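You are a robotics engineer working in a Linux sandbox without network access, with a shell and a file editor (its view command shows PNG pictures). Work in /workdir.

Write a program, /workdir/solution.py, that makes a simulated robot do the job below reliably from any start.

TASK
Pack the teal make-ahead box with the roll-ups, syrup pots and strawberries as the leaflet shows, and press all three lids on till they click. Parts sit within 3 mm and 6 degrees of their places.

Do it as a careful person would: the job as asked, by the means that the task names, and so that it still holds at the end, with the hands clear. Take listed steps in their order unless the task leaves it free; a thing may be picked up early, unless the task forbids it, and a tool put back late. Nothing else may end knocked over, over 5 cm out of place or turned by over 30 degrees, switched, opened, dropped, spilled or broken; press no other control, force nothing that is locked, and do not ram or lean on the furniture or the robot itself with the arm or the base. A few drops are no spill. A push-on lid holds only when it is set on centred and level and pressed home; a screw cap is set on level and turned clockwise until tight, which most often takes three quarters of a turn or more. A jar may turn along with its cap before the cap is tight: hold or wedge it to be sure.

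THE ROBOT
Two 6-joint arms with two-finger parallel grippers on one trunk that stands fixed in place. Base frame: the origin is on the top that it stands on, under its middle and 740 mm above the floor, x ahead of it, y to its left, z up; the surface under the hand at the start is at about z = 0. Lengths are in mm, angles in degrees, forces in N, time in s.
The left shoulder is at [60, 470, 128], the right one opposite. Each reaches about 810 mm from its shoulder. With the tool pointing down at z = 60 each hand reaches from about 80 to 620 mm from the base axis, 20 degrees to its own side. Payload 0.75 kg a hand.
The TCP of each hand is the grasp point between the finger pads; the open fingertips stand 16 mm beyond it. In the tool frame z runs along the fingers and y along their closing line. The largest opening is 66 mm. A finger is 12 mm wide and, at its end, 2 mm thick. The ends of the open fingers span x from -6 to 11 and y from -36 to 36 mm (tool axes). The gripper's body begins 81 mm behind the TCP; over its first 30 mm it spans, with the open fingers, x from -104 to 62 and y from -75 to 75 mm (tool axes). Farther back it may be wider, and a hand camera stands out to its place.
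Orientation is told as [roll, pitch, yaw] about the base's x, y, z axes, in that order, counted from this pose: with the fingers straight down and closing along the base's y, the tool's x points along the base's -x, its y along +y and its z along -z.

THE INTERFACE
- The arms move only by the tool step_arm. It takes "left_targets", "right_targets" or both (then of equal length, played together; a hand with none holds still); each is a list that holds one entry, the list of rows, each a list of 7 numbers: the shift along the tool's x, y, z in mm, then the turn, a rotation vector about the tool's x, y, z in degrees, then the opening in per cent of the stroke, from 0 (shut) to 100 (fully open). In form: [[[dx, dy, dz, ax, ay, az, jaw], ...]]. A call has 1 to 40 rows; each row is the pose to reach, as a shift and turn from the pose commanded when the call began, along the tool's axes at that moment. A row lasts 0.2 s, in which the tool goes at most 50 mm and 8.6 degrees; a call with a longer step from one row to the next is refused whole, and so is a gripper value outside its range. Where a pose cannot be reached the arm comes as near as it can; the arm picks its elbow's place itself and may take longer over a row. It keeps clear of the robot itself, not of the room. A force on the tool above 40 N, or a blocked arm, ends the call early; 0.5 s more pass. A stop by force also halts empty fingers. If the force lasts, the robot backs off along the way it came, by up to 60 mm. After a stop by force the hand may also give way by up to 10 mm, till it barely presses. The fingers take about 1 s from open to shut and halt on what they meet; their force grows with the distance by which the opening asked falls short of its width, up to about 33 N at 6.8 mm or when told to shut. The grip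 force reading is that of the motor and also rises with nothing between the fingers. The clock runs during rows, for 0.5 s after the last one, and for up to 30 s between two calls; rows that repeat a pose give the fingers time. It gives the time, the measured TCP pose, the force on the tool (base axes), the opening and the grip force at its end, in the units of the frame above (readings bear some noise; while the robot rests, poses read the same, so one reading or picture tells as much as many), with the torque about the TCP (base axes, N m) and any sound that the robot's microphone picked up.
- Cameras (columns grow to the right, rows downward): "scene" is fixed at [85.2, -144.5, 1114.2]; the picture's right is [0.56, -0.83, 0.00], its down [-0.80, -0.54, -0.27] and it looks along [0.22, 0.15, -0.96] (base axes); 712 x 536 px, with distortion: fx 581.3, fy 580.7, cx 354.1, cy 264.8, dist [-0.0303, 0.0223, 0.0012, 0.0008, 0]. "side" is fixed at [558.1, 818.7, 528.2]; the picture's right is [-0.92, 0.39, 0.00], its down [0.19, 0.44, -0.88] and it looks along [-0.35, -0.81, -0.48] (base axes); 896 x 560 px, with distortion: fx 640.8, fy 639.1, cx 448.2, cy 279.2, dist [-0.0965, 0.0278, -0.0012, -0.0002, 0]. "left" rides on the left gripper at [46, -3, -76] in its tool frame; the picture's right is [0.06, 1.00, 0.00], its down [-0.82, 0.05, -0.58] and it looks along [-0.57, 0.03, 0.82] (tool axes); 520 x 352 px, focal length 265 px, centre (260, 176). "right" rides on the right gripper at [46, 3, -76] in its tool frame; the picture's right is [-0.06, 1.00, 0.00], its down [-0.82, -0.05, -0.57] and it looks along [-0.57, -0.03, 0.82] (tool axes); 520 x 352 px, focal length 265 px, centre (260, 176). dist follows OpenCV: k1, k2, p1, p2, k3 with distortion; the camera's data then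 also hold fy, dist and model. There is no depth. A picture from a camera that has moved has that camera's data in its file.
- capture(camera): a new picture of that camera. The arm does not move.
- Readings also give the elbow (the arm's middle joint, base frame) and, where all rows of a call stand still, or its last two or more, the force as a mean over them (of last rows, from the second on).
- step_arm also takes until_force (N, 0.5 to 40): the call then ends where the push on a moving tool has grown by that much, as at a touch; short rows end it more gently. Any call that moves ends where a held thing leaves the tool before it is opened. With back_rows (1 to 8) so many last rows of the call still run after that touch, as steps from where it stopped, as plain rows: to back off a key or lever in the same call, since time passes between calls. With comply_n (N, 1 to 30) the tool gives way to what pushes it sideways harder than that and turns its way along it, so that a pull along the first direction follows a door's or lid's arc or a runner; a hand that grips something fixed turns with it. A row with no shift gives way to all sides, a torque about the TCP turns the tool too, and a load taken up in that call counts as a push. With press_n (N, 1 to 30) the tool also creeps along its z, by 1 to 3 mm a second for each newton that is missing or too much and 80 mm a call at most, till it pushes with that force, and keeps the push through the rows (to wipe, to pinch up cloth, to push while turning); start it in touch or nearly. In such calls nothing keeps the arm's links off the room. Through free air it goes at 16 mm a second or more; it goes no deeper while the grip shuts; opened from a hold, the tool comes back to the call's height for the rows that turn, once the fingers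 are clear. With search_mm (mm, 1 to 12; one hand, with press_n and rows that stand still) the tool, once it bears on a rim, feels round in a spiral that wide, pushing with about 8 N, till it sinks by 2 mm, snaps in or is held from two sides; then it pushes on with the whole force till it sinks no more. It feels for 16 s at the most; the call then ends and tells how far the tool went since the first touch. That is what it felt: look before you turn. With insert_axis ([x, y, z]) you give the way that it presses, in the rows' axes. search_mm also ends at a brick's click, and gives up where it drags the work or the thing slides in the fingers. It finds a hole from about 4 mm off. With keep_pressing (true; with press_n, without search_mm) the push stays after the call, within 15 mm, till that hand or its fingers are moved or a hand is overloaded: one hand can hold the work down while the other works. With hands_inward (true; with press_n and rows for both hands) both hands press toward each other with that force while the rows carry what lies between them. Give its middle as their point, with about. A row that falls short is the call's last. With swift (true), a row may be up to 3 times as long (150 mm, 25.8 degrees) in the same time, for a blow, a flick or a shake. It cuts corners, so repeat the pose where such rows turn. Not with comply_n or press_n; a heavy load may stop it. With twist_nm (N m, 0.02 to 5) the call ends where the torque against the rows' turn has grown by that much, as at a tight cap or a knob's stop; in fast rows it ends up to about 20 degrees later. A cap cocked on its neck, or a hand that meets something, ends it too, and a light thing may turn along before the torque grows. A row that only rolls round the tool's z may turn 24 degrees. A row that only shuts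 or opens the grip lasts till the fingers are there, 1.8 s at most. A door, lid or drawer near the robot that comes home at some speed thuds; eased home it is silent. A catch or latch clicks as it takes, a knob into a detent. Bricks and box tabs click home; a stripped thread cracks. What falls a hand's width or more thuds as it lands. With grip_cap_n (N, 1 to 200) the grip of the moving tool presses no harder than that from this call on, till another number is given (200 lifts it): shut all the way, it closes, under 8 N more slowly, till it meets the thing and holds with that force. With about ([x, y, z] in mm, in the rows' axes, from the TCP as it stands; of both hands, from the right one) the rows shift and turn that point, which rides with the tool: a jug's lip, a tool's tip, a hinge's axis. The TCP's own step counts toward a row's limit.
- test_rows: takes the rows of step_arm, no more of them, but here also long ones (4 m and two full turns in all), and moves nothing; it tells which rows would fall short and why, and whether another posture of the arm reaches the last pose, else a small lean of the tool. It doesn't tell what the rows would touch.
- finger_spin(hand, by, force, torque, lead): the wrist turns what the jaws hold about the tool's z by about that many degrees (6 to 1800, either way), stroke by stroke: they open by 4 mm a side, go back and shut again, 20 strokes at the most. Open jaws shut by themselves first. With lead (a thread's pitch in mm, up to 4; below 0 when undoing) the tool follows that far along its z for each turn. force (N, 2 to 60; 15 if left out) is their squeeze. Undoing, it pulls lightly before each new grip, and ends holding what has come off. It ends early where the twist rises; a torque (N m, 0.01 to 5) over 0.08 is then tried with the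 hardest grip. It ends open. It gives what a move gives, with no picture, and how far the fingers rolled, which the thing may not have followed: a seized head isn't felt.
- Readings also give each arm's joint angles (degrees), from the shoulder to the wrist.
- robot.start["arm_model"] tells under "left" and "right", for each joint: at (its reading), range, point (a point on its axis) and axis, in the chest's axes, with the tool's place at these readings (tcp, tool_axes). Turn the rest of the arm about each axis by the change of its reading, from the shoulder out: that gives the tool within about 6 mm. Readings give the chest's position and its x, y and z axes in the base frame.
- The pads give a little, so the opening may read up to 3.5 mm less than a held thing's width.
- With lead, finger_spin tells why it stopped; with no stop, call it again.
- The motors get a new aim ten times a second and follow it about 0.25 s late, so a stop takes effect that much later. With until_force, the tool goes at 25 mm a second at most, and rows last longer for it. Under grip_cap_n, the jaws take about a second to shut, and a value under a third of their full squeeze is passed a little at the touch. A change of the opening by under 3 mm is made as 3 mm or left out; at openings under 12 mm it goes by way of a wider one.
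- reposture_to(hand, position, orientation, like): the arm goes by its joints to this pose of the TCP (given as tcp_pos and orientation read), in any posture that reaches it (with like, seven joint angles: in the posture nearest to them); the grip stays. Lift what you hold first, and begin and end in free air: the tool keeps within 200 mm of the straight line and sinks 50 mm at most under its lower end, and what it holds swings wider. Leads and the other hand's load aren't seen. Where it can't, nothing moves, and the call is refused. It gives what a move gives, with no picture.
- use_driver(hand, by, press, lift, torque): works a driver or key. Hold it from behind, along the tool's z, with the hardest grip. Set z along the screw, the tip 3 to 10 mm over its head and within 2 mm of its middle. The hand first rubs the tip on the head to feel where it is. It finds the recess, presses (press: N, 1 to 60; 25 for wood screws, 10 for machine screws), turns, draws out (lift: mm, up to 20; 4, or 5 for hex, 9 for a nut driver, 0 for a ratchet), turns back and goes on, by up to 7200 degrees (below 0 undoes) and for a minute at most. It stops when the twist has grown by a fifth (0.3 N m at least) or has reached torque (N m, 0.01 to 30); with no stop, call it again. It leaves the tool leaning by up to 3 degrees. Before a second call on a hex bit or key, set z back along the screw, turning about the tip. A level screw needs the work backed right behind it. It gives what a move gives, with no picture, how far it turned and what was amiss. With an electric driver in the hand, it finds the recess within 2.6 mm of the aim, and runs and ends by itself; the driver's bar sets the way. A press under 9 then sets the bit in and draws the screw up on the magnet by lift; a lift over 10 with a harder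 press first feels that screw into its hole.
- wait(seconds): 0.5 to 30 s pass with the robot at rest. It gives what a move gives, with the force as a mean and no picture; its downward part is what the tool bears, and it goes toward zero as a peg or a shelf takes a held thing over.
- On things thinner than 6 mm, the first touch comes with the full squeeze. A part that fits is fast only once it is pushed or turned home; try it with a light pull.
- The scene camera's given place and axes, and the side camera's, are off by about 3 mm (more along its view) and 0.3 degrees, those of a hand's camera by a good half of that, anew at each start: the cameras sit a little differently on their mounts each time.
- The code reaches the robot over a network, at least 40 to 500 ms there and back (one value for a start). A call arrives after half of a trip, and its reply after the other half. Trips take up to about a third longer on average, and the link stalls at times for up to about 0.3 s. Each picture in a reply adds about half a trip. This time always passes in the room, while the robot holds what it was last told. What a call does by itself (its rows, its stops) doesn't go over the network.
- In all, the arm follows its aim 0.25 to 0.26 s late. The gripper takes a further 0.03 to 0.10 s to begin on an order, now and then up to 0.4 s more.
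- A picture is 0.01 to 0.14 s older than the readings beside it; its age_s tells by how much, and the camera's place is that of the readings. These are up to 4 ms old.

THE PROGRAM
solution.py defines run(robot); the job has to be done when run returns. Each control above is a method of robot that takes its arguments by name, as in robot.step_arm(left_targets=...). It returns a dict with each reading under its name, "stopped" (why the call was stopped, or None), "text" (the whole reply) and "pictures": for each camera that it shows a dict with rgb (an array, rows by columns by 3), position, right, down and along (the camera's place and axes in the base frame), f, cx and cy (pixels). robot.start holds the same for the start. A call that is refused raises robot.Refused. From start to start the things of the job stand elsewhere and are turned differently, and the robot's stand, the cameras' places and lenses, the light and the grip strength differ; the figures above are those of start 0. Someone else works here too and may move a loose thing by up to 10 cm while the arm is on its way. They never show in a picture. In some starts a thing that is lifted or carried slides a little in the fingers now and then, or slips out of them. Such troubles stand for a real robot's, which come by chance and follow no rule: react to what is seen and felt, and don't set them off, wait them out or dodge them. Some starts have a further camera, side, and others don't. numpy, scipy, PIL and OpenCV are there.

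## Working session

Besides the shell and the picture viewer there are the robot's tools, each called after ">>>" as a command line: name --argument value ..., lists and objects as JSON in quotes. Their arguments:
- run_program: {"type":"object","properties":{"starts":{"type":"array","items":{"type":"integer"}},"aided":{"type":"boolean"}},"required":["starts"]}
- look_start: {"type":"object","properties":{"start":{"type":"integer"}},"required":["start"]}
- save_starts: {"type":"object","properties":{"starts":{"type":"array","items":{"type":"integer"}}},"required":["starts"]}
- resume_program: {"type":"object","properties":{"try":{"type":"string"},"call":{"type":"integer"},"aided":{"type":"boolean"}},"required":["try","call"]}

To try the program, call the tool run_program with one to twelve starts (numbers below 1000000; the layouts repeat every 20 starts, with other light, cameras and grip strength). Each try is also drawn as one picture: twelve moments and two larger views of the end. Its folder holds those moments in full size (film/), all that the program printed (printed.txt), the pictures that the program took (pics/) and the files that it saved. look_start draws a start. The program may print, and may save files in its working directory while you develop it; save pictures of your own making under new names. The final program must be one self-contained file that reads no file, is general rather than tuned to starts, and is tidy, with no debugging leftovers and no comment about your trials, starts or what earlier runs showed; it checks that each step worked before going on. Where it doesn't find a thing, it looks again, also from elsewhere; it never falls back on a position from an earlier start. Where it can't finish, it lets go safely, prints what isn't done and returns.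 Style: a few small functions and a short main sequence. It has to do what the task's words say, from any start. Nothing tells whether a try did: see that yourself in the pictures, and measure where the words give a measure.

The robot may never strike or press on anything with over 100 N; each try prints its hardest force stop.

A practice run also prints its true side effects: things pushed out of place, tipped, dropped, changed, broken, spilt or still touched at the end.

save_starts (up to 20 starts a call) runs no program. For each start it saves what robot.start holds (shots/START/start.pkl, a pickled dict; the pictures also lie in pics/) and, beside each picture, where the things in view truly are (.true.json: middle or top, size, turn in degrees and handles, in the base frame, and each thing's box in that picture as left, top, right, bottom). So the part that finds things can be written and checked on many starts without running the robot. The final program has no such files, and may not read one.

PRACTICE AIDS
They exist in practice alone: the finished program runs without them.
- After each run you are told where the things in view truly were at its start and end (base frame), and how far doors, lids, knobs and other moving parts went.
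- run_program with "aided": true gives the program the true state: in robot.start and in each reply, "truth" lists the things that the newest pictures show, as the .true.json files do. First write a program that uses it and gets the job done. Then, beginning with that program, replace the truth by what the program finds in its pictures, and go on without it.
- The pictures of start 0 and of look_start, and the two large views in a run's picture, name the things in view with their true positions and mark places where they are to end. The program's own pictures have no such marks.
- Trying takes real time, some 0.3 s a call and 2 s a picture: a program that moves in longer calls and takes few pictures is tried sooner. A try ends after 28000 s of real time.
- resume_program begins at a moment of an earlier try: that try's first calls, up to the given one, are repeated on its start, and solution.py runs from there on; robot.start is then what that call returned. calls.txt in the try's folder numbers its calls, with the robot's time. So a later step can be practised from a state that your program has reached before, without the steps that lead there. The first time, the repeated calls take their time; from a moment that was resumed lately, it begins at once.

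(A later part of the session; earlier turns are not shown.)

```bash
cd /workdir && cat dev/src/c_parts.py dev/src/d_belief.py
```

```text
# ---------------------------------------------------------------- the parts
# A part's origin is the middle of its underside, a roll-up's is on its axis.
# The box's x points to its pot end.

SIGNS = (-1, 1)
TRAY_FLOOR = 4.3


def box_solids():
    solids = wall(rounded(114.8, 93, 6.8, [(-3.2, 0), (0, 3.2), (0, 55.2), (-0.8, 56), (-2.2, 56),
                                           (-3, 55.2), (-3, 0.5)]))
    ring = wall(rounded(21.65, 21.65, 21.65, [(0, 1), (0, 10.9), (-2.15, 10.9), (-2.15, 1)], 4))
    for s in SIGNS:
        solids += [block((17, 58), (s * y - 1.43, s * y + 1.43), (1, 13)) for y in (20.55, 73.55)]
        solids += [block((56.6, 59.4), (s * 19.4, s * 74.7), (1, 13.01))]
        solids += [block((9 + k * 2.6, 9 + k * 5.45), (s * 83.3, s * 91), (1, 42.5)) for k in SIGNS]
        solids += [block((106, 113), (s * 2.6, s * 5.45), (1, 42.5))]
        solids += [piece + (83.5, s * 47, 0) for piece in ring]
    return solids + [block((-112.3, 112.3), (-90.5, 90.5), (0.6, 3))]


def divider_solids(half, ribs):
    plate = np.r_[block((4.7 - half, half - 4.7), (-2, 2), [0]), block((-half, half), (-2, 2), (4.7, 46))]
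    return [plate] + [block((s * 2.6, s * 5.5), (-6, 6), (0.2, 38.5)) for s in SIGNS if ribs]


def rack_solids():
    solids = [block((-54, 54), (-86, 86), (0, 3)), block((-29.8, 29.8), (-1.8, 1.8), (1, 40))]
    for s in SIGNS:
        for k in SIGNS:
            solids += [block((s * 50.9, s * 53.9), (k * 12, k * 79), (1, 12))]
            solids += [block((s * 31.2, s * 36.9), (k * y - 1.85, k * y + 1.85), (1, 15))
                       for y in (10.5, 41.65, 48.6, 79.7)]
    return solids


def roll_solids():
    profile = [(10.7, -47.6), (12.8, -44.8), (12.8, 44.8), (10.7, 47.6)]
    return [lathe(profile)[:, [2, 0, 1]]]


def pot_solids():
    collar = rounded(21.4, 21.4, 21.4, [(0, 26.5), (0, 33), (-1.9, 33), (-1.9, 26.5)], 6)
    return [lathe([(18.3, 0), (19.4, 26.6)])] + wall(collar)


def berry_solids():
    profile = [(7.4, -18.5), (11.1, -17.5), (15.1, -12), (16.6, -5), (15.4, 2), (13.2, 9), (9.7, 16),
               (5.6, 22), (1.5, 23.6)]
    lying = level(-0.5, -0.3, 14.2, -9.3) @ pose(turn=(0, 24.2, 0))
    return [carried(lying, lathe(profile, 24)[:, [2, 0, 1]])]


def handle_solids():
    return [np.vstack(rounded(34.8, 7.8, 2, [(0, 12), (0, 25.3), (-1.7, 27)], 2))]


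def tray_solids():
    rim = [(-1, 0), (0, 3), (0, 9.5), (-1, 10.5), (-2.5, 10.5), (-3.5, 9.5), (-4, 0.2)]
    return wall(rounded(160, 155, 14, rim)) + [np.vstack(rounded(158, 153, 12, [(0, 0.1), (0, TRAY_FLOOR)]))]


def both_fingers(finger, opening):
    return [(np.array(finger) + (0, opening / 2, 0)) * (1, s, 1) for s in SIGNS]


PAD = (3, 0, 16)          # the middle of the fingertips, in the tool's frame
FINGER_OUTLINE = [(8.75, 0, 16), (-1.5, 0, 16), (23.2, 36.7, -60), (-29.85, 7.9, -62)]
FINGER = np.r_[block((-1.5, 8.75), (0, 1.5), [16]), block((-18, 18), (1, 18.5), [-24]),
               block((-28, 29), (2.5, 26), [-48]), block((-22, 22), (3, 26), [-78])]
HAND = [block((-22, 22), (-75, 75), (-105, -78.5)), block((-35, 25), (-30, 30), (-240, -100)),
        block((-104, -30), (-32, 32), (-150, -101))]
CAMERA = block((30, 70), (-24, 24), (-100, -62))
HAND_SKIN = Shape(HAND + [CAMERA], 25).points


@lru_cache
def hand_shape(opening):
    return Shape(both_fingers(FINGER, opening) + HAND + [CAMERA], 5)


def contrast(more, less, gain):
    """A tint that tells how much the colour channels 'more' outweigh the channels 'less'."""
    def tint(colours):
        a, b = colours[..., more].mean(-1), colours[..., less].mean(-1)
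        return gain * (a - b) / (a + b + 20)
    return tint


def teal(colours):
    return np.clip(contrast([1, 2], [0], 5)(colours), -0.1, 1)


def white(colours):
    return np.log(colours.min(-1) + 20)


def bright(colours):
    return 2 * white(colours)


def golden(colours):
    red, green, blue = np.moveaxis(colours, -1, 0)
    hue = (green - blue) / (abs(red - blue) + 3) + 0.3 * blue / (red + 5)
    return np.clip(np.minimum(WARM(colours), 7.5 * (hue - 0.45)), -0.3, 2)


def yellow(colours):
    red, green, blue = np.moveaxis(colours, -1, 0)
    return np.clip(4 * np.minimum(2 * green - red - blue, red - blue) / (green + 20), -0.1, 2.5)


def black(colours):
    return np.clip((110 - colours.max(-1)) / 50, 0, 1)


WARM, COOL, RED = contrast([0], [2], 2.5), contrast([2], [0], 4), contrast([0], [1], 2.5)
TEAL_RANGE = ((160, 200), (0.36, 2), (20, 999))
WHITE_RANGE = ((-99, 999), (-1, 0.36), (105, 999))
ROUND, HALVES = range(0, 360, 15), (0, 180)


@dataclass(eq=False)
class Kind:
    """A kind of thing: how it looks, and how it is held."""

    name: str
    count: int
    solids: list
    tints: list               # functions of colour, one of which falls across its silhouette
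    colours: list             # bounds of hue, saturation and value
    coloured: int = 1         # so many of the first solids show those colours
    rim: float = 0            # the radius of a round rim by which it is told sooner than by colour
    clear: tuple = ()         # further solids, which are milky and show no sure outline
    turns: tuple = HALVES     # the turns about z that leave it the same
    twins: tuple = (0,)       # the turns at which it looks much alike
    holds: tuple = ()         # x, y, z where the fingers may close on it, and the yaw of their closing line from y
    past: float = 0           # how far the fingertips go past that point
    peek: float = 0           # how far back the open hand has to stay for its camera to see the near end
    width: float = 0          # between the fingers
    squeeze: float = 200      # N
    leans: tuple = ((0, 0, 0),)  # how the tool may lean sideways and backward, and twist
    slants: tuple = ()        # further leans, good only for fishing it out of a corner
    soft: bool = False        # it flattens in the grip
    vague: float = 0          # the share by which its size may seem to differ
    swing: tuple = (0.3, 2.5, 0.3)  # how far it is apt to turn between the fingers, in the tool's axes
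    axes: tuple = (0, 2)      # those of its axes whose direction can be seen

    def __post_init__(self):
        self.shape = Shape(self.solids)
        self.body = Shape([*self.solids, *self.clear]) if self.clear else self.shape
        self.bottom, self.top = self.body.bounds[[0, -1], 2]

    def doubt(self, shift, rise, tilt):
        """A covariance of its pose, with a yaw that moves its ends about as far as the shift."""
        yaw = 0 if self.turns is ROUND else np.degrees(0.8 * shift / abs(self.shape.bounds[:, :2]).max())
        return variances(shift, shift, rise, tilt, tilt, yaw + 0.1)

    def grips(self, leans):
        """The poses in which the tool can hold it, apart from those that its symmetry gives."""
        spins = HALVES if len(self.turns) == 1 else [0]
        return [level(*hold) @ level(yaw=spin) @ pose(turn=lean) @ DOWN @ pose((-PAD[0], 0, self.past - PAD[2]))
                for hold, spin, lean in product(self.holds, spins, leans)]

    def encloses(self, other, T):
        """Whether the middle of another kind of thing at T lies within its bounds."""
        middle, bounds = carried(T, other.shape.bounds.mean(0)), self.body.bounds
        return (abs(middle - bounds.mean(0)) < np.ptp(bounds, axis=0) / 2 + 2).all()

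    def fills(self, opening):
        """Whether fingers that have shut to this opening hold it."""
        return max(1.5, self.width - 8) < opening < self.width + 3


TRAY = Kind("tray", 2, tray_solids(), [COOL], [((-99, 999), (-1, 0.35), (35, 999))], coloured=16, twins=(0, 90))
BOX = Kind("box", 1, box_solids(), [teal], [TEAL_RANGE], coloured=16, turns=(0,), twins=HALVES, vague=0.006,
           holds=[(-113.3, 0, 42, 90), (-14, 91.5, 42), (-14, -91.5, 42)], past=12, width=3, swing=(3, 3, 1))
LID = Kind("box lid", 1, handle_solids(), [teal], [TEAL_RANGE],
           clear=[block((-118.5, 118.5), (-96.5, 96.5), (0, 12))],
           holds=[(0, 0, 21)], past=4, width=15.6, leans=[(0, lean, 0) for lean in (0, -14, 14)])
RACK = Kind("rack", 1, rack_solids(), [WARM], [((17, 31), (0.5, 2), (90, 999))],
            holds=[(0, 0, 30)], past=10, width=3.6)
LONG = Kind("long divider", 1, divider_solids(88.5, True), [white], [WHITE_RANGE],
            holds=[(0, 0, 32)], past=6, width=12, leans=[(0, lean, 0) for lean in (0, -20, 20)])
SHORT = Kind("short divider", 1, divider_solids(50, False), [white], [WHITE_RANGE],
             holds=[(0, 0, 37)], past=10, width=4, leans=[(0, lean, 0) for lean in (0, -20, 20)])
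ROLL = Kind("roll-up", 4, roll_solids(), [golden], [((27, 40), (0.56, 2), (40, 999))], axes=(0,),
            holds=[(0, 0, 0)], past=5, peek=13, width=25.6, squeeze=3.5, soft=True, vague=0.015,
            leans=[(lean, 0, 0) for lean in (0, -11, 11, -17, 17)])
CAP = Kind("pot lid", 2, [lathe([(24.1, 0), (24.1, 10.5)])], [yellow], [((39, 62), (0.52, 2), (60, 999))],
           turns=ROUND, axes=(2,), holds=[(0, 0, 6)], past=3.5, width=48, squeeze=8,
           leans=[(0, lean, 0) for lean in (0, 12, 24)])
BERRY = Kind("strawberry", 2, berry_solids(), [RED], [((-15, 12), (0.5, 2), (30, 999))],
             turns=(0,), twins=range(0, 360, 30), axes=(0,),
             holds=[(0, 0, 11.2, 90)], past=6.5, width=43, squeeze=5, swing=(1, 0, 1), vague=0.025,
             leans=[(0, lean, 0) for lean in (0, -10, 10)],
             slants=list(product((0, -12, 12), (0, -12, 12), (0, -20, 20))))
POT = Kind("syrup pot", 2, pot_solids(), [contrast([0], [1], 5), bright],
           [((8, 29), (0.25, 2), (40, 999)), WHITE_RANGE],     # glare may turn the syrup white
           rim=20, turns=ROUND, axes=(2,), holds=[(0, 0, 29.5)], past=7, width=42, squeeze=8,
           leans=[(0, lean, 0) for lean in (0, -12)])
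KINDS = [TRAY, BOX, LID, RACK, ROLL, CAP, BERRY, LONG, SHORT, POT]


# ---------------------------------------------------------------- what is where

class Belief:
    """A Kalman filter over the poses of cameras and things and the errors of the arms."""

    def __init__(self):
        self.links, self.doubt = [], np.zeros((0, 0))

    def add(self, link, doubt):
        self.links.append(link)
        self.doubt = block_diag(self.doubt, doubt)
        return slice(len(self.doubt) - len(doubt), len(self.doubt))

    def between(self, camera, thing):
        """The thing's pose in the camera, its slopes in the filter's state, and its covariance."""
        place = thing.place()
        J = thing.slopes(place) - camera.slopes(place)
        T = inv(camera.place()) @ place
        shake = adjoint(inv(T)) @ variances(0.2, 0.2, 0.3, 0.05, 0.05, 0.05) @ adjoint(inv(T)).T
        misfit = variances(*[norm(T[:3, 3]) / 1200] * 3, 0.1, 0.1, 0.1)
        misfit[:3, :3] += np.outer(inv(T)[:3, 3], inv(T)[:3, 3]) * thing.vague ** 2
        return T, J, J @ self.doubt @ J.T + shake + misfit

    def update(self, camera, thing, fit):
        so_far = np.zeros(len(self.doubt))
        for _ in range(3):
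            T, J, spread = self.between(camera, thing)
            gain = self.doubt @ J.T @ inv(np.eye(6) + fit.information @ spread)
            total = gain @ (fit.information @ (twist(inv(T) @ fit.pose) + J @ so_far) + fit.pull)
            for link in self.links:
                link.correct((total - so_far)[link.span])
            so_far = total
        self.doubt -= gain @ fit.information @ J @ self.doubt
        self.doubt = (self.doubt + self.doubt.T) / 2


class Link:
    """A frame with an uncertain pose, fixed in the room or riding on a parent link."""

    def __init__(self, belief, T, doubt, parent=None, vague=0):
        self.belief, self.pose, self.parent, self.vague = belief, T, parent, vague
        self.span = belief.add(self, doubt)

    def place(self):
        return self.parent.place() @ self.pose if self.parent else self.pose

    def ancestors(self):
        return [self.parent, *self.parent.ancestors()] if self.parent else []

    def own_slopes(self):
        return np.eye(6)

    def slopes(self, frame):
        """How a frame that rides on this link moves with the filter's state."""
        J = self.parent.slopes(frame) if self.parent else np.zeros((6, len(self.belief.doubt)))
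        J[:, self.span] = adjoint(inv(frame) @ self.place()) @ self.own_slopes()
        return J

    def correct(self, step):
        self.pose = nudged(self.pose, step)

    def loosen(self, doubt):
        self.belief.doubt[self.span, self.span] += doubt

    def restart(self, T, doubt, parent=None):
        self.pose, self.parent = T, parent
        self.belief.doubt[self.span] = self.belief.doubt[:, self.span] = 0
        self.loosen(doubt)
```

```bash
cd /workdir && cat dev/src/e_arm.py
```

```text
# ---------------------------------------------------------------- the arms

SHOULDERS = {"left": (60, 470, 128), "right": (60, -470, 128)}
JOINTS = [((0, 0, 0), 2), ((0, 0, 0), 1), ((59.55, 0, 300), 1),
          ((0, 0, 200), 2), ((0, 0, 100), 1), ((0, 0, 104.8), 2)]
MASSES = [(0.8, (0, 0, 0)), (0.8, (20, 0, 210)), (0.32, (0, 0, 105)),
          (0.41, (0, 0, 50)), (0.12, (0, 0, 45)), (0.8, (10, 0, 0))]
SAG = np.array([0, 0.14, 0.13, 0.4, 0.4, 0])    # degrees for each N m
WRIST = 199.8             # from the wrist's middle to the TCP
REACH = 604               # from the shoulder to the wrist's middle
STROKE = 66
ARM_DOUBT = variances(1.5, 1.5, 1.5, 3, 2, 2.5, 0.05, 0.08, 0.2, 2, 1.5, 1.8)


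class Setback(Exception):
    """A step went wrong and may be tried again."""


class Stuck(Exception):
    """The job cannot go on."""


def joint_frames(side, angles):
    """The frames of the six joints, and last that of the tool."""
    frames = [pose(SHOULDERS[side])]
    for angle, (offset, axis) in zip(angles, JOINTS):
        frames.append(frames[-1] @ pose(offset, np.eye(3)[axis] * angle))
    return frames[1:] + [frames[-1] @ pose((0, 0, 95))]


def wrist_of(side, tool):
    return tool[:3, 3] - WRIST * tool[:3, 2] - SHOULDERS[side]


def joint_angles(side, tool):
    wrist = wrist_of(side, tool)
    upper, fore, crank = np.hypot(59.55, 300), 300, np.arctan2(59.55, 300)
    bend = np.arccos(np.clip((wrist @ wrist - upper ** 2 - fore ** 2) / (2 * upper * fore), -1, 1))
    waist = np.arctan2(wrist[1], wrist[0])
    shoulder = (np.arctan2(norm(wrist[:2]), wrist[2]) - crank
                - np.arctan2(fore * np.sin(bend), upper + fore * np.cos(bend)))
    forearm = Rotation.from_euler("ZY", [waist, shoulder + bend + crank]).as_matrix()
    hand = Rotation.from_matrix(forearm.T @ tool[:3, :3]).as_euler("ZYZ")
    return np.degrees([waist, shoulder, bend + crank, *hand])


def gravity_torques(frames):
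    centres = np.array([carried(frame, centre) for frame, (_, centre) in zip(frames, MASSES)])
    weights = np.outer([mass for mass, _ in MASSES], (0, 0, -9.81e-3))
    return np.array([frames[j][:3, axis] @ np.cross(centres[j:] - frames[j][:3, 3], weights[j:]).sum(0)
                     for j, (_, axis) in enumerate(JOINTS)])


class Arm(Link):
    """An arm whose link is its tool's true pose.

    Its errors are six joint offsets, three joints' sag under gravity and its base's shift.
    It commands each joint ahead of its goal by what friction will hold back.
    """

    def __init__(self, robot, side, belief):
        self.robot, self.side = robot, side
        self.errors = np.r_[np.zeros(6), -0.06, -0.08, -0.2, np.zeros(3)]
        super().__init__(belief, None, ARM_DOUBT)
        self.read(robot.start)
        self.mount = inv(self.read_pose) @ View(robot.start["pictures"][side]).told_pose
        self.aim, self.jaw, self.clicked = self.read_pose, STROKE, False
        self.way = np.zeros(6)                      # how each joint turned last, from -1 to 1
        self.friction = np.array([0.1, 0.25, 0.42, 0.16, 0.22, 0.18])
        self.lag_doubt = np.array([variances(1, s) for s in (0.04, 0.25, 0.15, 0.05, 0.06, 0.05)])

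    def read(self, reply):
        turn = Rotation.from_euler("xyz", reply[self.side + "_orientation"], degrees=True)
        self.opening = reply[self.side + "_opening"]
        self.take_reading(pose(reply[self.side + "_tcp_pos"], turn.as_rotvec(degrees=True)) @ DOWN)

    def take_reading(self, tool):
        self.read_pose, self.angles = tool, joint_angles(self.side, tool)
        self.torques = gravity_torques(joint_frames(self.side, self.angles))
        self.correct(0)

    def bias(self, torques):
        return self.errors[:6] + np.r_[0, self.errors[6:9], 0, 0] * torques

    def correct(self, step):
        self.errors = self.errors + step
        self.frames = joint_frames(self.side, self.angles + self.bias(self.torques))
        self.pose = pose(self.errors[9:]) @ self.frames[-1]

    def own_slopes(self):
        back = inv(self.frames[-1])
        turns = np.array([adjoint(back @ frame)[:, 3 + axis]
                          for frame, (_, axis) in zip(self.frames, JOINTS)]).T
        return np.c_[turns, (turns * self.torques)[:, 1:4], adjoint(back)[:, :3]]

    def readings_for(self, tool):
        """The joint readings at which the tool truly has this pose, and the torques there."""
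        angles = joint_angles(self.side, pose(-self.errors[9:]) @ tool)
        torques = gravity_torques(joint_frames(self.side, angles))
        return angles - self.bias(torques), torques

    def strain(self, tool):
        """Grows as a pose comes nearer to the arm's limits, the trunk or a side wall; 1 is too near."""
        angles = self.readings_for(tool)[0]
        frames, shoulder = joint_frames(self.side, angles), SHOULDERS[self.side]
        knuckles = carried(frames[-1], block((-28, 28), (-58, 58), [-50]))
        limits = [(norm(wrist_of(self.side, tool)) - 400) / 200,
                  (170 - norm((knuckles - shoulder)[:, :2], axis=1).min()) / 66,
                  (105 - norm(carried(tool, HAND_SKIN)[:, :2], axis=1).min()) / 50,
                  (abs(carried(frames[1], (0, 0, 300))[1]) - abs(shoulder[1])) / 110,
                  (abs(angles[0]) - 60) / 60, (angles[4] - 60) / 62, abs(angles[3]) / 150, abs(angles[5]) / 168]
        return norm(np.maximum(limits, 0), 12)

    def within_reach(self, tool):
        wrist = wrist_of(self.side, tool)
        return pose(wrist * min(0, REACH / norm(wrist) - 1)) @ tool

    def lead(self, torques):
        return self.way * (self.friction + [0, 0.07 * abs(torques[1]), 0, 0, 0, 0]) - SAG * torques

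    def learn_lag(self, travel):
        """After a free move: corrects the friction and what the robot is taken to aim at."""
        aimed = joint_angles(self.side, self.aim)
        for j, miss in enumerate(aimed - self.angles - self.lead(self.torques)):
            doubt, slopes = self.lag_doubt[j], np.array([1, self.way[j]])
            doubt[0, 0] += 0.12 ** 2 + (0.12 * min(travel / 200, 1)) ** 2 + 25 * (abs(miss) > 1.2)
            gain = doubt @ slopes / (slopes @ doubt @ slopes + 0.2 ** 2)
            doubt -= np.outer(gain, slopes @ doubt)
            aimed[j] -= gain[0] * miss
            self.friction[j] += gain[1] * miss
        self.aim = joint_frames(self.side, aimed)[-1]

    def route(self, goals, pace):
        """Tool poses through the goals, with the wrist swinging round the shoulder and rolling the way it can."""
        here, poses = self.pose, []
        for goal in goals:
            spin = wrap(heading(goal) - heading(here))
            a, b = joint_angles(self.side, here), joint_angles(self.side, goal)
            spin += 360 * np.round(((b[0] - b[5]) - (a[0] - a[5]) - spin) / 360)
            lean = twist(inv(level(yaw=spin) @ here) @ goal)[3:]
            shift = goal[:3, 3] - here[:3, 3]
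            first, last = (complex(*wrist_of(self.side, T)[:2]) for T in (here, goal))
            n = int(max(norm(shift) / pace, (abs(spin) + norm(lean)) / 6)) + 1
            for part in np.arange(1, n + 1) / n:
                between = level(yaw=spin * part) @ here @ pose(turn=lean * part)
                between[2, 3] = here[2, 3] + shift[2] * part
                wrist = first ** (1 - part) * last ** part
                between[:2, 3] += (wrist.real, wrist.imag) - wrist_of(self.side, between)[:2]
                poses.append(between)
            here = goal
        return poses

    def send(self, aims, **options):
        """Commands these poses one after the other, in as many calls as it takes."""
        steps, aims = [], [self.within_reach(aim) for aim in aims]
        for last, aim in zip([self.aim] + aims, aims):
            step = twist(inv(last) @ aim)
            n = int(max(norm(step[:3]) / 48, norm(step[3:]) / 8.3)) + 1
            steps += [nudged(last, step * k / n) for k in range(1, n + 1)]
        for k in range(0, len(steps), 40):
            rows = [[*twist(inv(self.aim) @ aim).tolist(), 100 * self.jaw / STROKE] for aim in steps[k:k + 40]]
            try:
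                reply = self.robot.step_arm(**{self.side + "_targets": [rows]}, **options)
            except self.robot.Refused as reason:
                raise Setback(reason) from reason
            self.read(reply)
            self.clicked |= any(word in str(reply.get("heard")) for word in ("snap", "click"))
            self.aim = self.read_pose if reply["stopped"] else steps[k:k + 40][-1]
            if reply["stopped"]:
                self.lag_doubt[:, 0, 0] += 1
                raise Setback(reply["stopped"])

    def move(self, *goals, pace=30, touch=False, **options):
        """Takes the tool through these true poses; with touch, it may be held up on the way."""
        start, last, aims = self.pose, self.angles, []
        for tool in self.route(goals, pace):
            angles, torques = self.readings_for(tool)
            self.way, last = np.clip(self.way + (angles - last) / 0.1, -1, 1), angles
            aims.append(joint_frames(self.side, angles + self.lead(torques))[-1])
        self.send(aims + aims[-1:], **options)
        travel = norm(twist(inv(start) @ self.pose) * (1, 1, 1, 2, 2, 2))
        self.loosen(variances(*[0.02] * 6, 0, 0, 0, 0.1, 0.1, 0.1) * travel / 100)
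        if not touch:
            self.learn_lag(travel)

    def miss(self, goal):
        return self.pose[:3, 3] - goal[:3, 3]

    def steer(self, goal):
        """After a move in touch: makes up for a sideways miss in the moves to come."""
        self.aim = pose(0.7 * np.clip(self.miss(goal), -4, 4) * (1, 1, 0)) @ self.aim

    def settle(self, goal):
        """Creeps through free air to within a millimetre of a pose."""
        for _ in range(3):
            if norm(self.miss(goal) * (1, 1, 0.5)) > 1:
                self.move(goal, pace=3)

    def travel(self, goal, height=100, **options):
        """Goes to a pose, crossing the table no lower than this height."""
        z = max(height, min(self.pose[2, 3], goal[2, 3]))
        self.move(*[raised(T, z - T[2, 3]) for T in (self.pose, goal) if T[2, 3] < z - 3], goal, **options)
        if norm(self.miss(goal)) > 6:
            self.move(goal, **options)
        if norm(self.miss(goal)) > 10:
            raise Setback(f"the {self.side} hand falls short")

    def draw_back(self, distance):
        """Backs out of a contact along the tool's axis, and finds out what the robot then aims at."""
        self.send([self.aim @ pose((0, 0, -distance * part / 6)) for part in (1, 2, 3, 4, 5, 6, 6)])
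        self.way[1:3] = -1
        self.learn_lag(300)

    def set_jaw(self, jaw, **options):
        self.jaw = float(np.clip(jaw, 0, STROKE))
        self.send([self.aim] * 2, **options)

    def viewpoint(self, target, yaw, slant, distance):
        """The tool pose whose camera looks at a point along the heading yaw, slant off the plumb line."""
        camera = level(*target, yaw) @ pose(turn=(0, -slant, 0)) @ pose((0, 0, distance))
        return camera @ pose(turn=(0, 23, 0)) @ DOWN @ pose(-self.mount[:3, 3])

    def overview(self, target, swerve=0, slant=30, distance=320):
        """An easy viewpoint on a point, about this far round from the line from the shoulder, and off side walls."""
        x, y, _ = np.subtract(target, SHOULDERS[self.side])
        yaws = np.degrees(np.arctan2(y, x)) + swerve + np.array([0, -30, 30, -70, 70, -110, 110])
        return min((self.viewpoint(target, yaw, slant, distance) for yaw in yaws),
                   key=lambda tool: (abs(carried(tool, HAND_SKIN)[:, 1]).max() > 575, max(self.strain(tool), 0.8)))

    def park(self):
        out = np.sign(SHOULDERS[self.side][1])
        self.travel(level(250, 490 * out, 250, -50 * out) @ DOWN)
```

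```bash
cd /workdir && cat dev/src/f_room.py
```

```text
# ---------------------------------------------------------------- looking

Shot = namedtuple("Shot", "camera view hands")
Sighting = namedtuple("Sighting", "score sure place doubt")


class Thing(Link):
    def __init__(self, belief, kind):
        super().__init__(belief, level(300, 0, -100), np.zeros((6, 6)), vague=kind.vague)
        self.kind, self.known = kind, False
        self.slacks = []          # covariances of what may befall it unseen, the likeliest first
        self.rough = False        # only the scene camera has told its place
        self.origin = None        # where it was taken from
        self.hunches = []         # poses at which to try it when it is lost
        self.tried = []           # the tool poses in which a hand has come for it in vain

    def rest(self, place, doubt, parent=None):
        """Takes it to stand free at about this place in the room."""
        self.restart(inv(parent.place()) @ place if parent else place, doubt, parent)
        self.slacks = [self.kind.doubt(5, 0, 0)]
        if self.kind is not BOX and not parent:
            self.slacks.append(self.kind.doubt(5, 4, 5))

    def lose(self):
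        self.rest(self.place(), np.zeros((6, 6)))
        self.known = False

    def span_z(self):
        """The heights of its lowest and its highest point."""
        heights = carried(self.place(), np.vstack(self.kind.body.corners))[:, 2]
        return heights.min(), heights.max()

    def covers(self, place):
        """Whether a place lies within its bounds, seen from above."""
        return (abs((inv(self.place()) @ place)[:2, 3]) < self.kind.body.bounds[-1, :2]).all()

    def overlaps(self, place, other):
        """Whether at this place it would take up the same room as a thing that cannot bear it."""
        bearers = [TRAY] + [BOX, RACK] * (self.origin is not None) + [POT] * (self.kind is CAP)
        if self in other.ancestors() or other.kind in bearers and other.kind is not self.kind:
            return False
        T = inv(other.place()) @ place
        return other.kind.encloses(self.kind, T) or self.kind.encloses(other.kind, inv(T))

    def hold(self, arm, grip):
        """Takes it to be centred between the fingers, which have closed at about this grip."""
        kind, pinch = self.kind, adjoint(grip @ pose(PAD) @ level(z=-self.kind.past))
        off = twist(inv(arm.place()) @ self.place() @ grip) * (1, 0, 1, 0, 1, 0)
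        along, up, slide = (0.3, 1.5, 0) if kind.soft else (0.7, 0.7, 4.5)
        doubt = variances(along, 0.2, up, 0.4, 1, 0.3 if kind.squeeze > 10 else 1)
        self.restart(nudged(np.eye(4), off) @ inv(grip), pinch @ doubt @ pinch.T, arm)
        self.tried = []
        self.slacks = [pinch @ variances(slide, 0.3, 5.5, *np.multiply(kind.swing, k)) @ pinch.T for k in (1, 3)]

    def held(self):
        return isinstance(self.parent, Arm)

    def bears(self):
        return any(link.parent is self for link in self.belief.links)

    def shape(self):
        """Its shape, flattened if it is soft and between the fingers."""
        if not (self.kind.soft and self.held()):
            return self.kind.shape
        flat, turn = np.clip(self.parent.opening / self.kind.width, 0.7, 1), self.pose[:3, :3]
        return Shape([solid @ turn.T * (1, flat, flat ** -0.5) @ turn for solid in self.kind.solids])


class Room:
    """The robot, its cameras and the things round it."""

    def __init__(self, robot):
        self.robot, self.belief = robot, Belief()
        self.arms = {side: Arm(robot, side, self.belief) for side in SHOULDERS}
        self.cameras = {side: Link(self.belief, arm.mount, variances(2, 2, 2.5, 0.25, 0.25, 0.25), arm)
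                        for side, arm in self.arms.items()}
        self.cameras["scene"] = Link(self.belief, View(robot.start["pictures"]["scene"]).told_pose,
                                     variances(0, 0, 10, 0, 0, 0))
        self.things = [Thing(self.belief, kind) for kind in KINDS for _ in range(kind.count)]
        self.box = next(thing for thing in self.things if thing.kind is BOX)
        self.shots = {}           # the newest of each camera

    def other(self, arm):
        return next(other for other in self.arms.values() if other is not arm)

    def load(self, arm):
        return next((thing for thing in self.things if thing.parent is arm), None)

    def free_arms(self):
        return [arm for arm in self.arms.values() if not self.load(arm)]

    def clicked(self):
        return any(arm.clicked for arm in self.arms.values())

    def known(self, but=None):
        return [thing for thing in self.things if thing.known and thing is not but]

    def capture(self, name):
        view = View(self.robot.capture(camera=name)["pictures"][name])
        if name in self.arms:
            self.arms[name].take_reading(view.told_pose @ inv(self.arms[name].mount))
        hands = [(arm, Shape(both_fingers(FINGER, arm.opening) + HAND, 100)) for arm in self.arms.values()]
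        self.shots[name] = Shot(self.cameras[name], view, hands)
        return self.shots[name]

    def calibrate_mount(self, side):
        """The open fingers show how a hand's camera sits on its mount."""
        arm, shot = self.arms[side], self.capture(side)
        fingers = Link(self.belief, np.eye(4), np.zeros((6, 6)), arm)
        T, _, doubt = self.belief.between(shot.camera, fingers)
        fit = match(shot.view, Shape(both_fingers(FINGER_OUTLINE, arm.opening)), [black], T, doubt)
        if fit and fit.share > 0.6:
            self.belief.update(shot.camera, fingers, fit)

    def calibrate_arm(self, arm):
        """Measures the box with a hand's camera; tells whether that agrees with what was believed of the arm."""
        shot, doubt = self.capture(arm.side), self.belief.doubt.copy()
        narrow = self.fit(shot, self.box)
        arm.loosen(ARM_DOUBT)
        self.box.loosen(BOX.doubt(4, 0, 0))
        wide = self.fit(shot, self.box)
        agrees = not (narrow and wide) or wide.score < narrow.score + 0.13 and narrow.surprise < 20
        if agrees:
            self.belief.doubt = doubt
        seen = self.measure(shot, self.box)
        if seen is False:
            self.box.lose()
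        return agrees and seen

    def fit(self, shot, thing, slack=0):
        back = inv(shot.camera.place())
        covers = [(other.kind.body, back @ other.place(), 0.7) for other in self.known(but=thing)]
        covers += [(shape, back @ arm.place(), 1.0) for arm, shape in shot.hands]
        T, _, doubt = self.belief.between(shot.camera, thing)
        return match(shot.view, thing.shape(), thing.kind.tints, T, doubt + slack, covers)

    def measure(self, shot, thing, slacks=()):
        """True if a thing is seen, False if it is plainly missing, else None.

        It is taken to have moved within the first slack if that fits clearly better,
        and within a later one only if nothing else fits.
        """
        best, taken = self.fit(shot, thing), 0
        if best is None:
            return None
        seen = max(best.share, best.score) > 0.5 and best.surprise < 20
        for slack in slacks:
            fit = self.fit(shot, thing, slack)
            gain = fit and min(50, best.length / 3.3) * (fit.score - best.score) - (fit.surprise - best.surprise) / 2
            if fit and fit.share > 0.62 and fit.score > 0.5 and gain > 6:
                best, taken, seen = fit, slack, True
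            if seen:
                break
        if not seen:
            return False if best.share < 0.35 and best.score < 0.5 else None
        thing.loosen(taken + thing.rough * thing.kind.doubt(30, 0, 0))
        thing.rough = False
        self.belief.update(shot.camera, thing, best)
        return True

    def align(self, shot, tray):
        """Corrects the place of a tray, whose rim is too unclear to correct the camera by."""
        fit = self.fit(shot, tray)
        if fit and fit.share > 0.8 and fit.length > 300 and fit.surprise < 7:
            tray.rest(upright(shot.camera.place() @ fit.pose, 0), TRAY.doubt(5, 0.4, 0.2))

    def look(self, name, *focus):
        """Measures what a camera sees and seeks the lost things in focus; tells what was seen."""
        shot, seen = self.capture(name), {}
        in_turn = sorted(self.known(), key=lambda t: (t is not self.box, t in focus[-1:], t not in focus))
        for thing in in_turn if name in self.arms else ():
            if thing.kind is TRAY:
                self.align(shot, thing)
            else:
                seen[thing] = self.measure(shot, thing, thing.slacks if thing in focus else ())
        for thing in focus:
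            if not thing.known:
                seen[thing] = self.seek(shot, thing)
        return seen

    def clearance(self, shape, T, but):
        """How near a shape at T comes to the things in the room."""
        gaps = [15]
        for thing in self.known(but):
            body, there = thing.kind.body, inv(thing.place()) @ T
            if but not in thing.ancestors():
                gaps += [body.gap(carried(there, shape.points)), shape.gap(carried(inv(there), body.points))]
        return min(gaps)

    def standing(self, kind, x, y, yaw):
        """The pose of a thing that stands here on the table, a tray or the box."""
        floor = TRAY_FLOOR * any(other.kind is TRAY and other.covers(level(x, y)) for other in self.known())
        if self.box.known and self.box.covers(level(x, y)):
            floor = 49 if kind is LID else 4
        return level(x, y, floor * (1.7 if kind is ROLL else 1) - kind.bottom, yaw)

    def vacant(self, thing, place):
        return not any(thing.overlaps(place, other) for other in self.known())

    def guesses(self, thing, eye, place):
        """The poses, with their covariances, in which a thing would look from the point eye as it does at this place.

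        What has been carried may have fallen on top of what the box holds.
        """
        kind = thing.kind
        options = [(place, kind.doubt(5, 2.5 if kind is ROLL else 0.4, 0.2))]
        taken = any(other.kind is kind and other.covers(place) for other in self.known())
        if thing.origin is not None and self.box.known and self.box.bears() and not taken:
            ray = eye - carried(place, kind.shape.bounds.mean(0))
            heaps = [pose(ray * height / ray[2]) @ place for height in (16, 32, 48)]
            options += [(heap, kind.doubt(5, 5, 8)) for heap in heaps if self.box.covers(heap)]
        return [(guess @ level(yaw=twin), doubt) for (guess, doubt), twin in product(options, kind.twins)
                if self.vacant(thing, guess @ level(yaw=twin))]

    def sight(self, shot, thing, guess, doubt):
        """How well a lost thing fits near a guess."""
        thing.rest(guess, doubt)
        fit = self.fit(shot, thing)
        if fit is None:
            return Sighting(0, False, guess, doubt)
        place = shot.camera.place() @ fit.pose
        place = place if doubt[3, 3] > 1 else upright(place, guess[2, 3])
        vacant = self.vacant(thing, place)
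        return Sighting(fit.score * vacant, vacant and max(fit.share, fit.score) > 0.55, place, doubt)

    def sightings(self, shot, thing):
        """The best fit of a lost thing at each hunch and at each likely place, the best of them first."""
        kind, camera, last = thing.kind, shot.camera.place(), thing.place()
        places = thing.hunches + [self.standing(kind, *place) for place in likely_places(shot.view, camera, kind)]
        groups = filter(None, (self.guesses(thing, camera[:3, 3], place) for place in places))
        found = []
        for rank, group in enumerate(islice(groups, len(thing.hunches) + max(5, 18 // len(kind.twins)))):
            if thing is self.box and thing.origin is not None:
                group = [guess for guess in group if abs(wrap(heading(guess[0]) - heading(last))) <= 90]
            best = max((self.sight(shot, thing, *guess) for guess in group), key=lambda sighting: sighting.score)
            found.append(best._replace(score=best.score - 0.05 * min(rank, 3)))
        thing.rest(last, np.zeros((6, 6)))
        return sorted(found, key=lambda sighting: -sighting.score)

    def seek(self, shot, thing):
        """Takes a lost thing to be where it fits best, if it fits well enough."""
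        best = next((sighting for sighting in self.sightings(shot, thing) if sighting.sure), None)
        if best is None:
            return False
        thing.rest(best.place, best.doubt, self.box if self.box.known and self.box.covers(best.place) else None)
        thing.known, thing.rough, thing.hunches = True, thing is not self.box, []
        if shot.camera.parent:
            self.measure(shot, thing)
        return True
```

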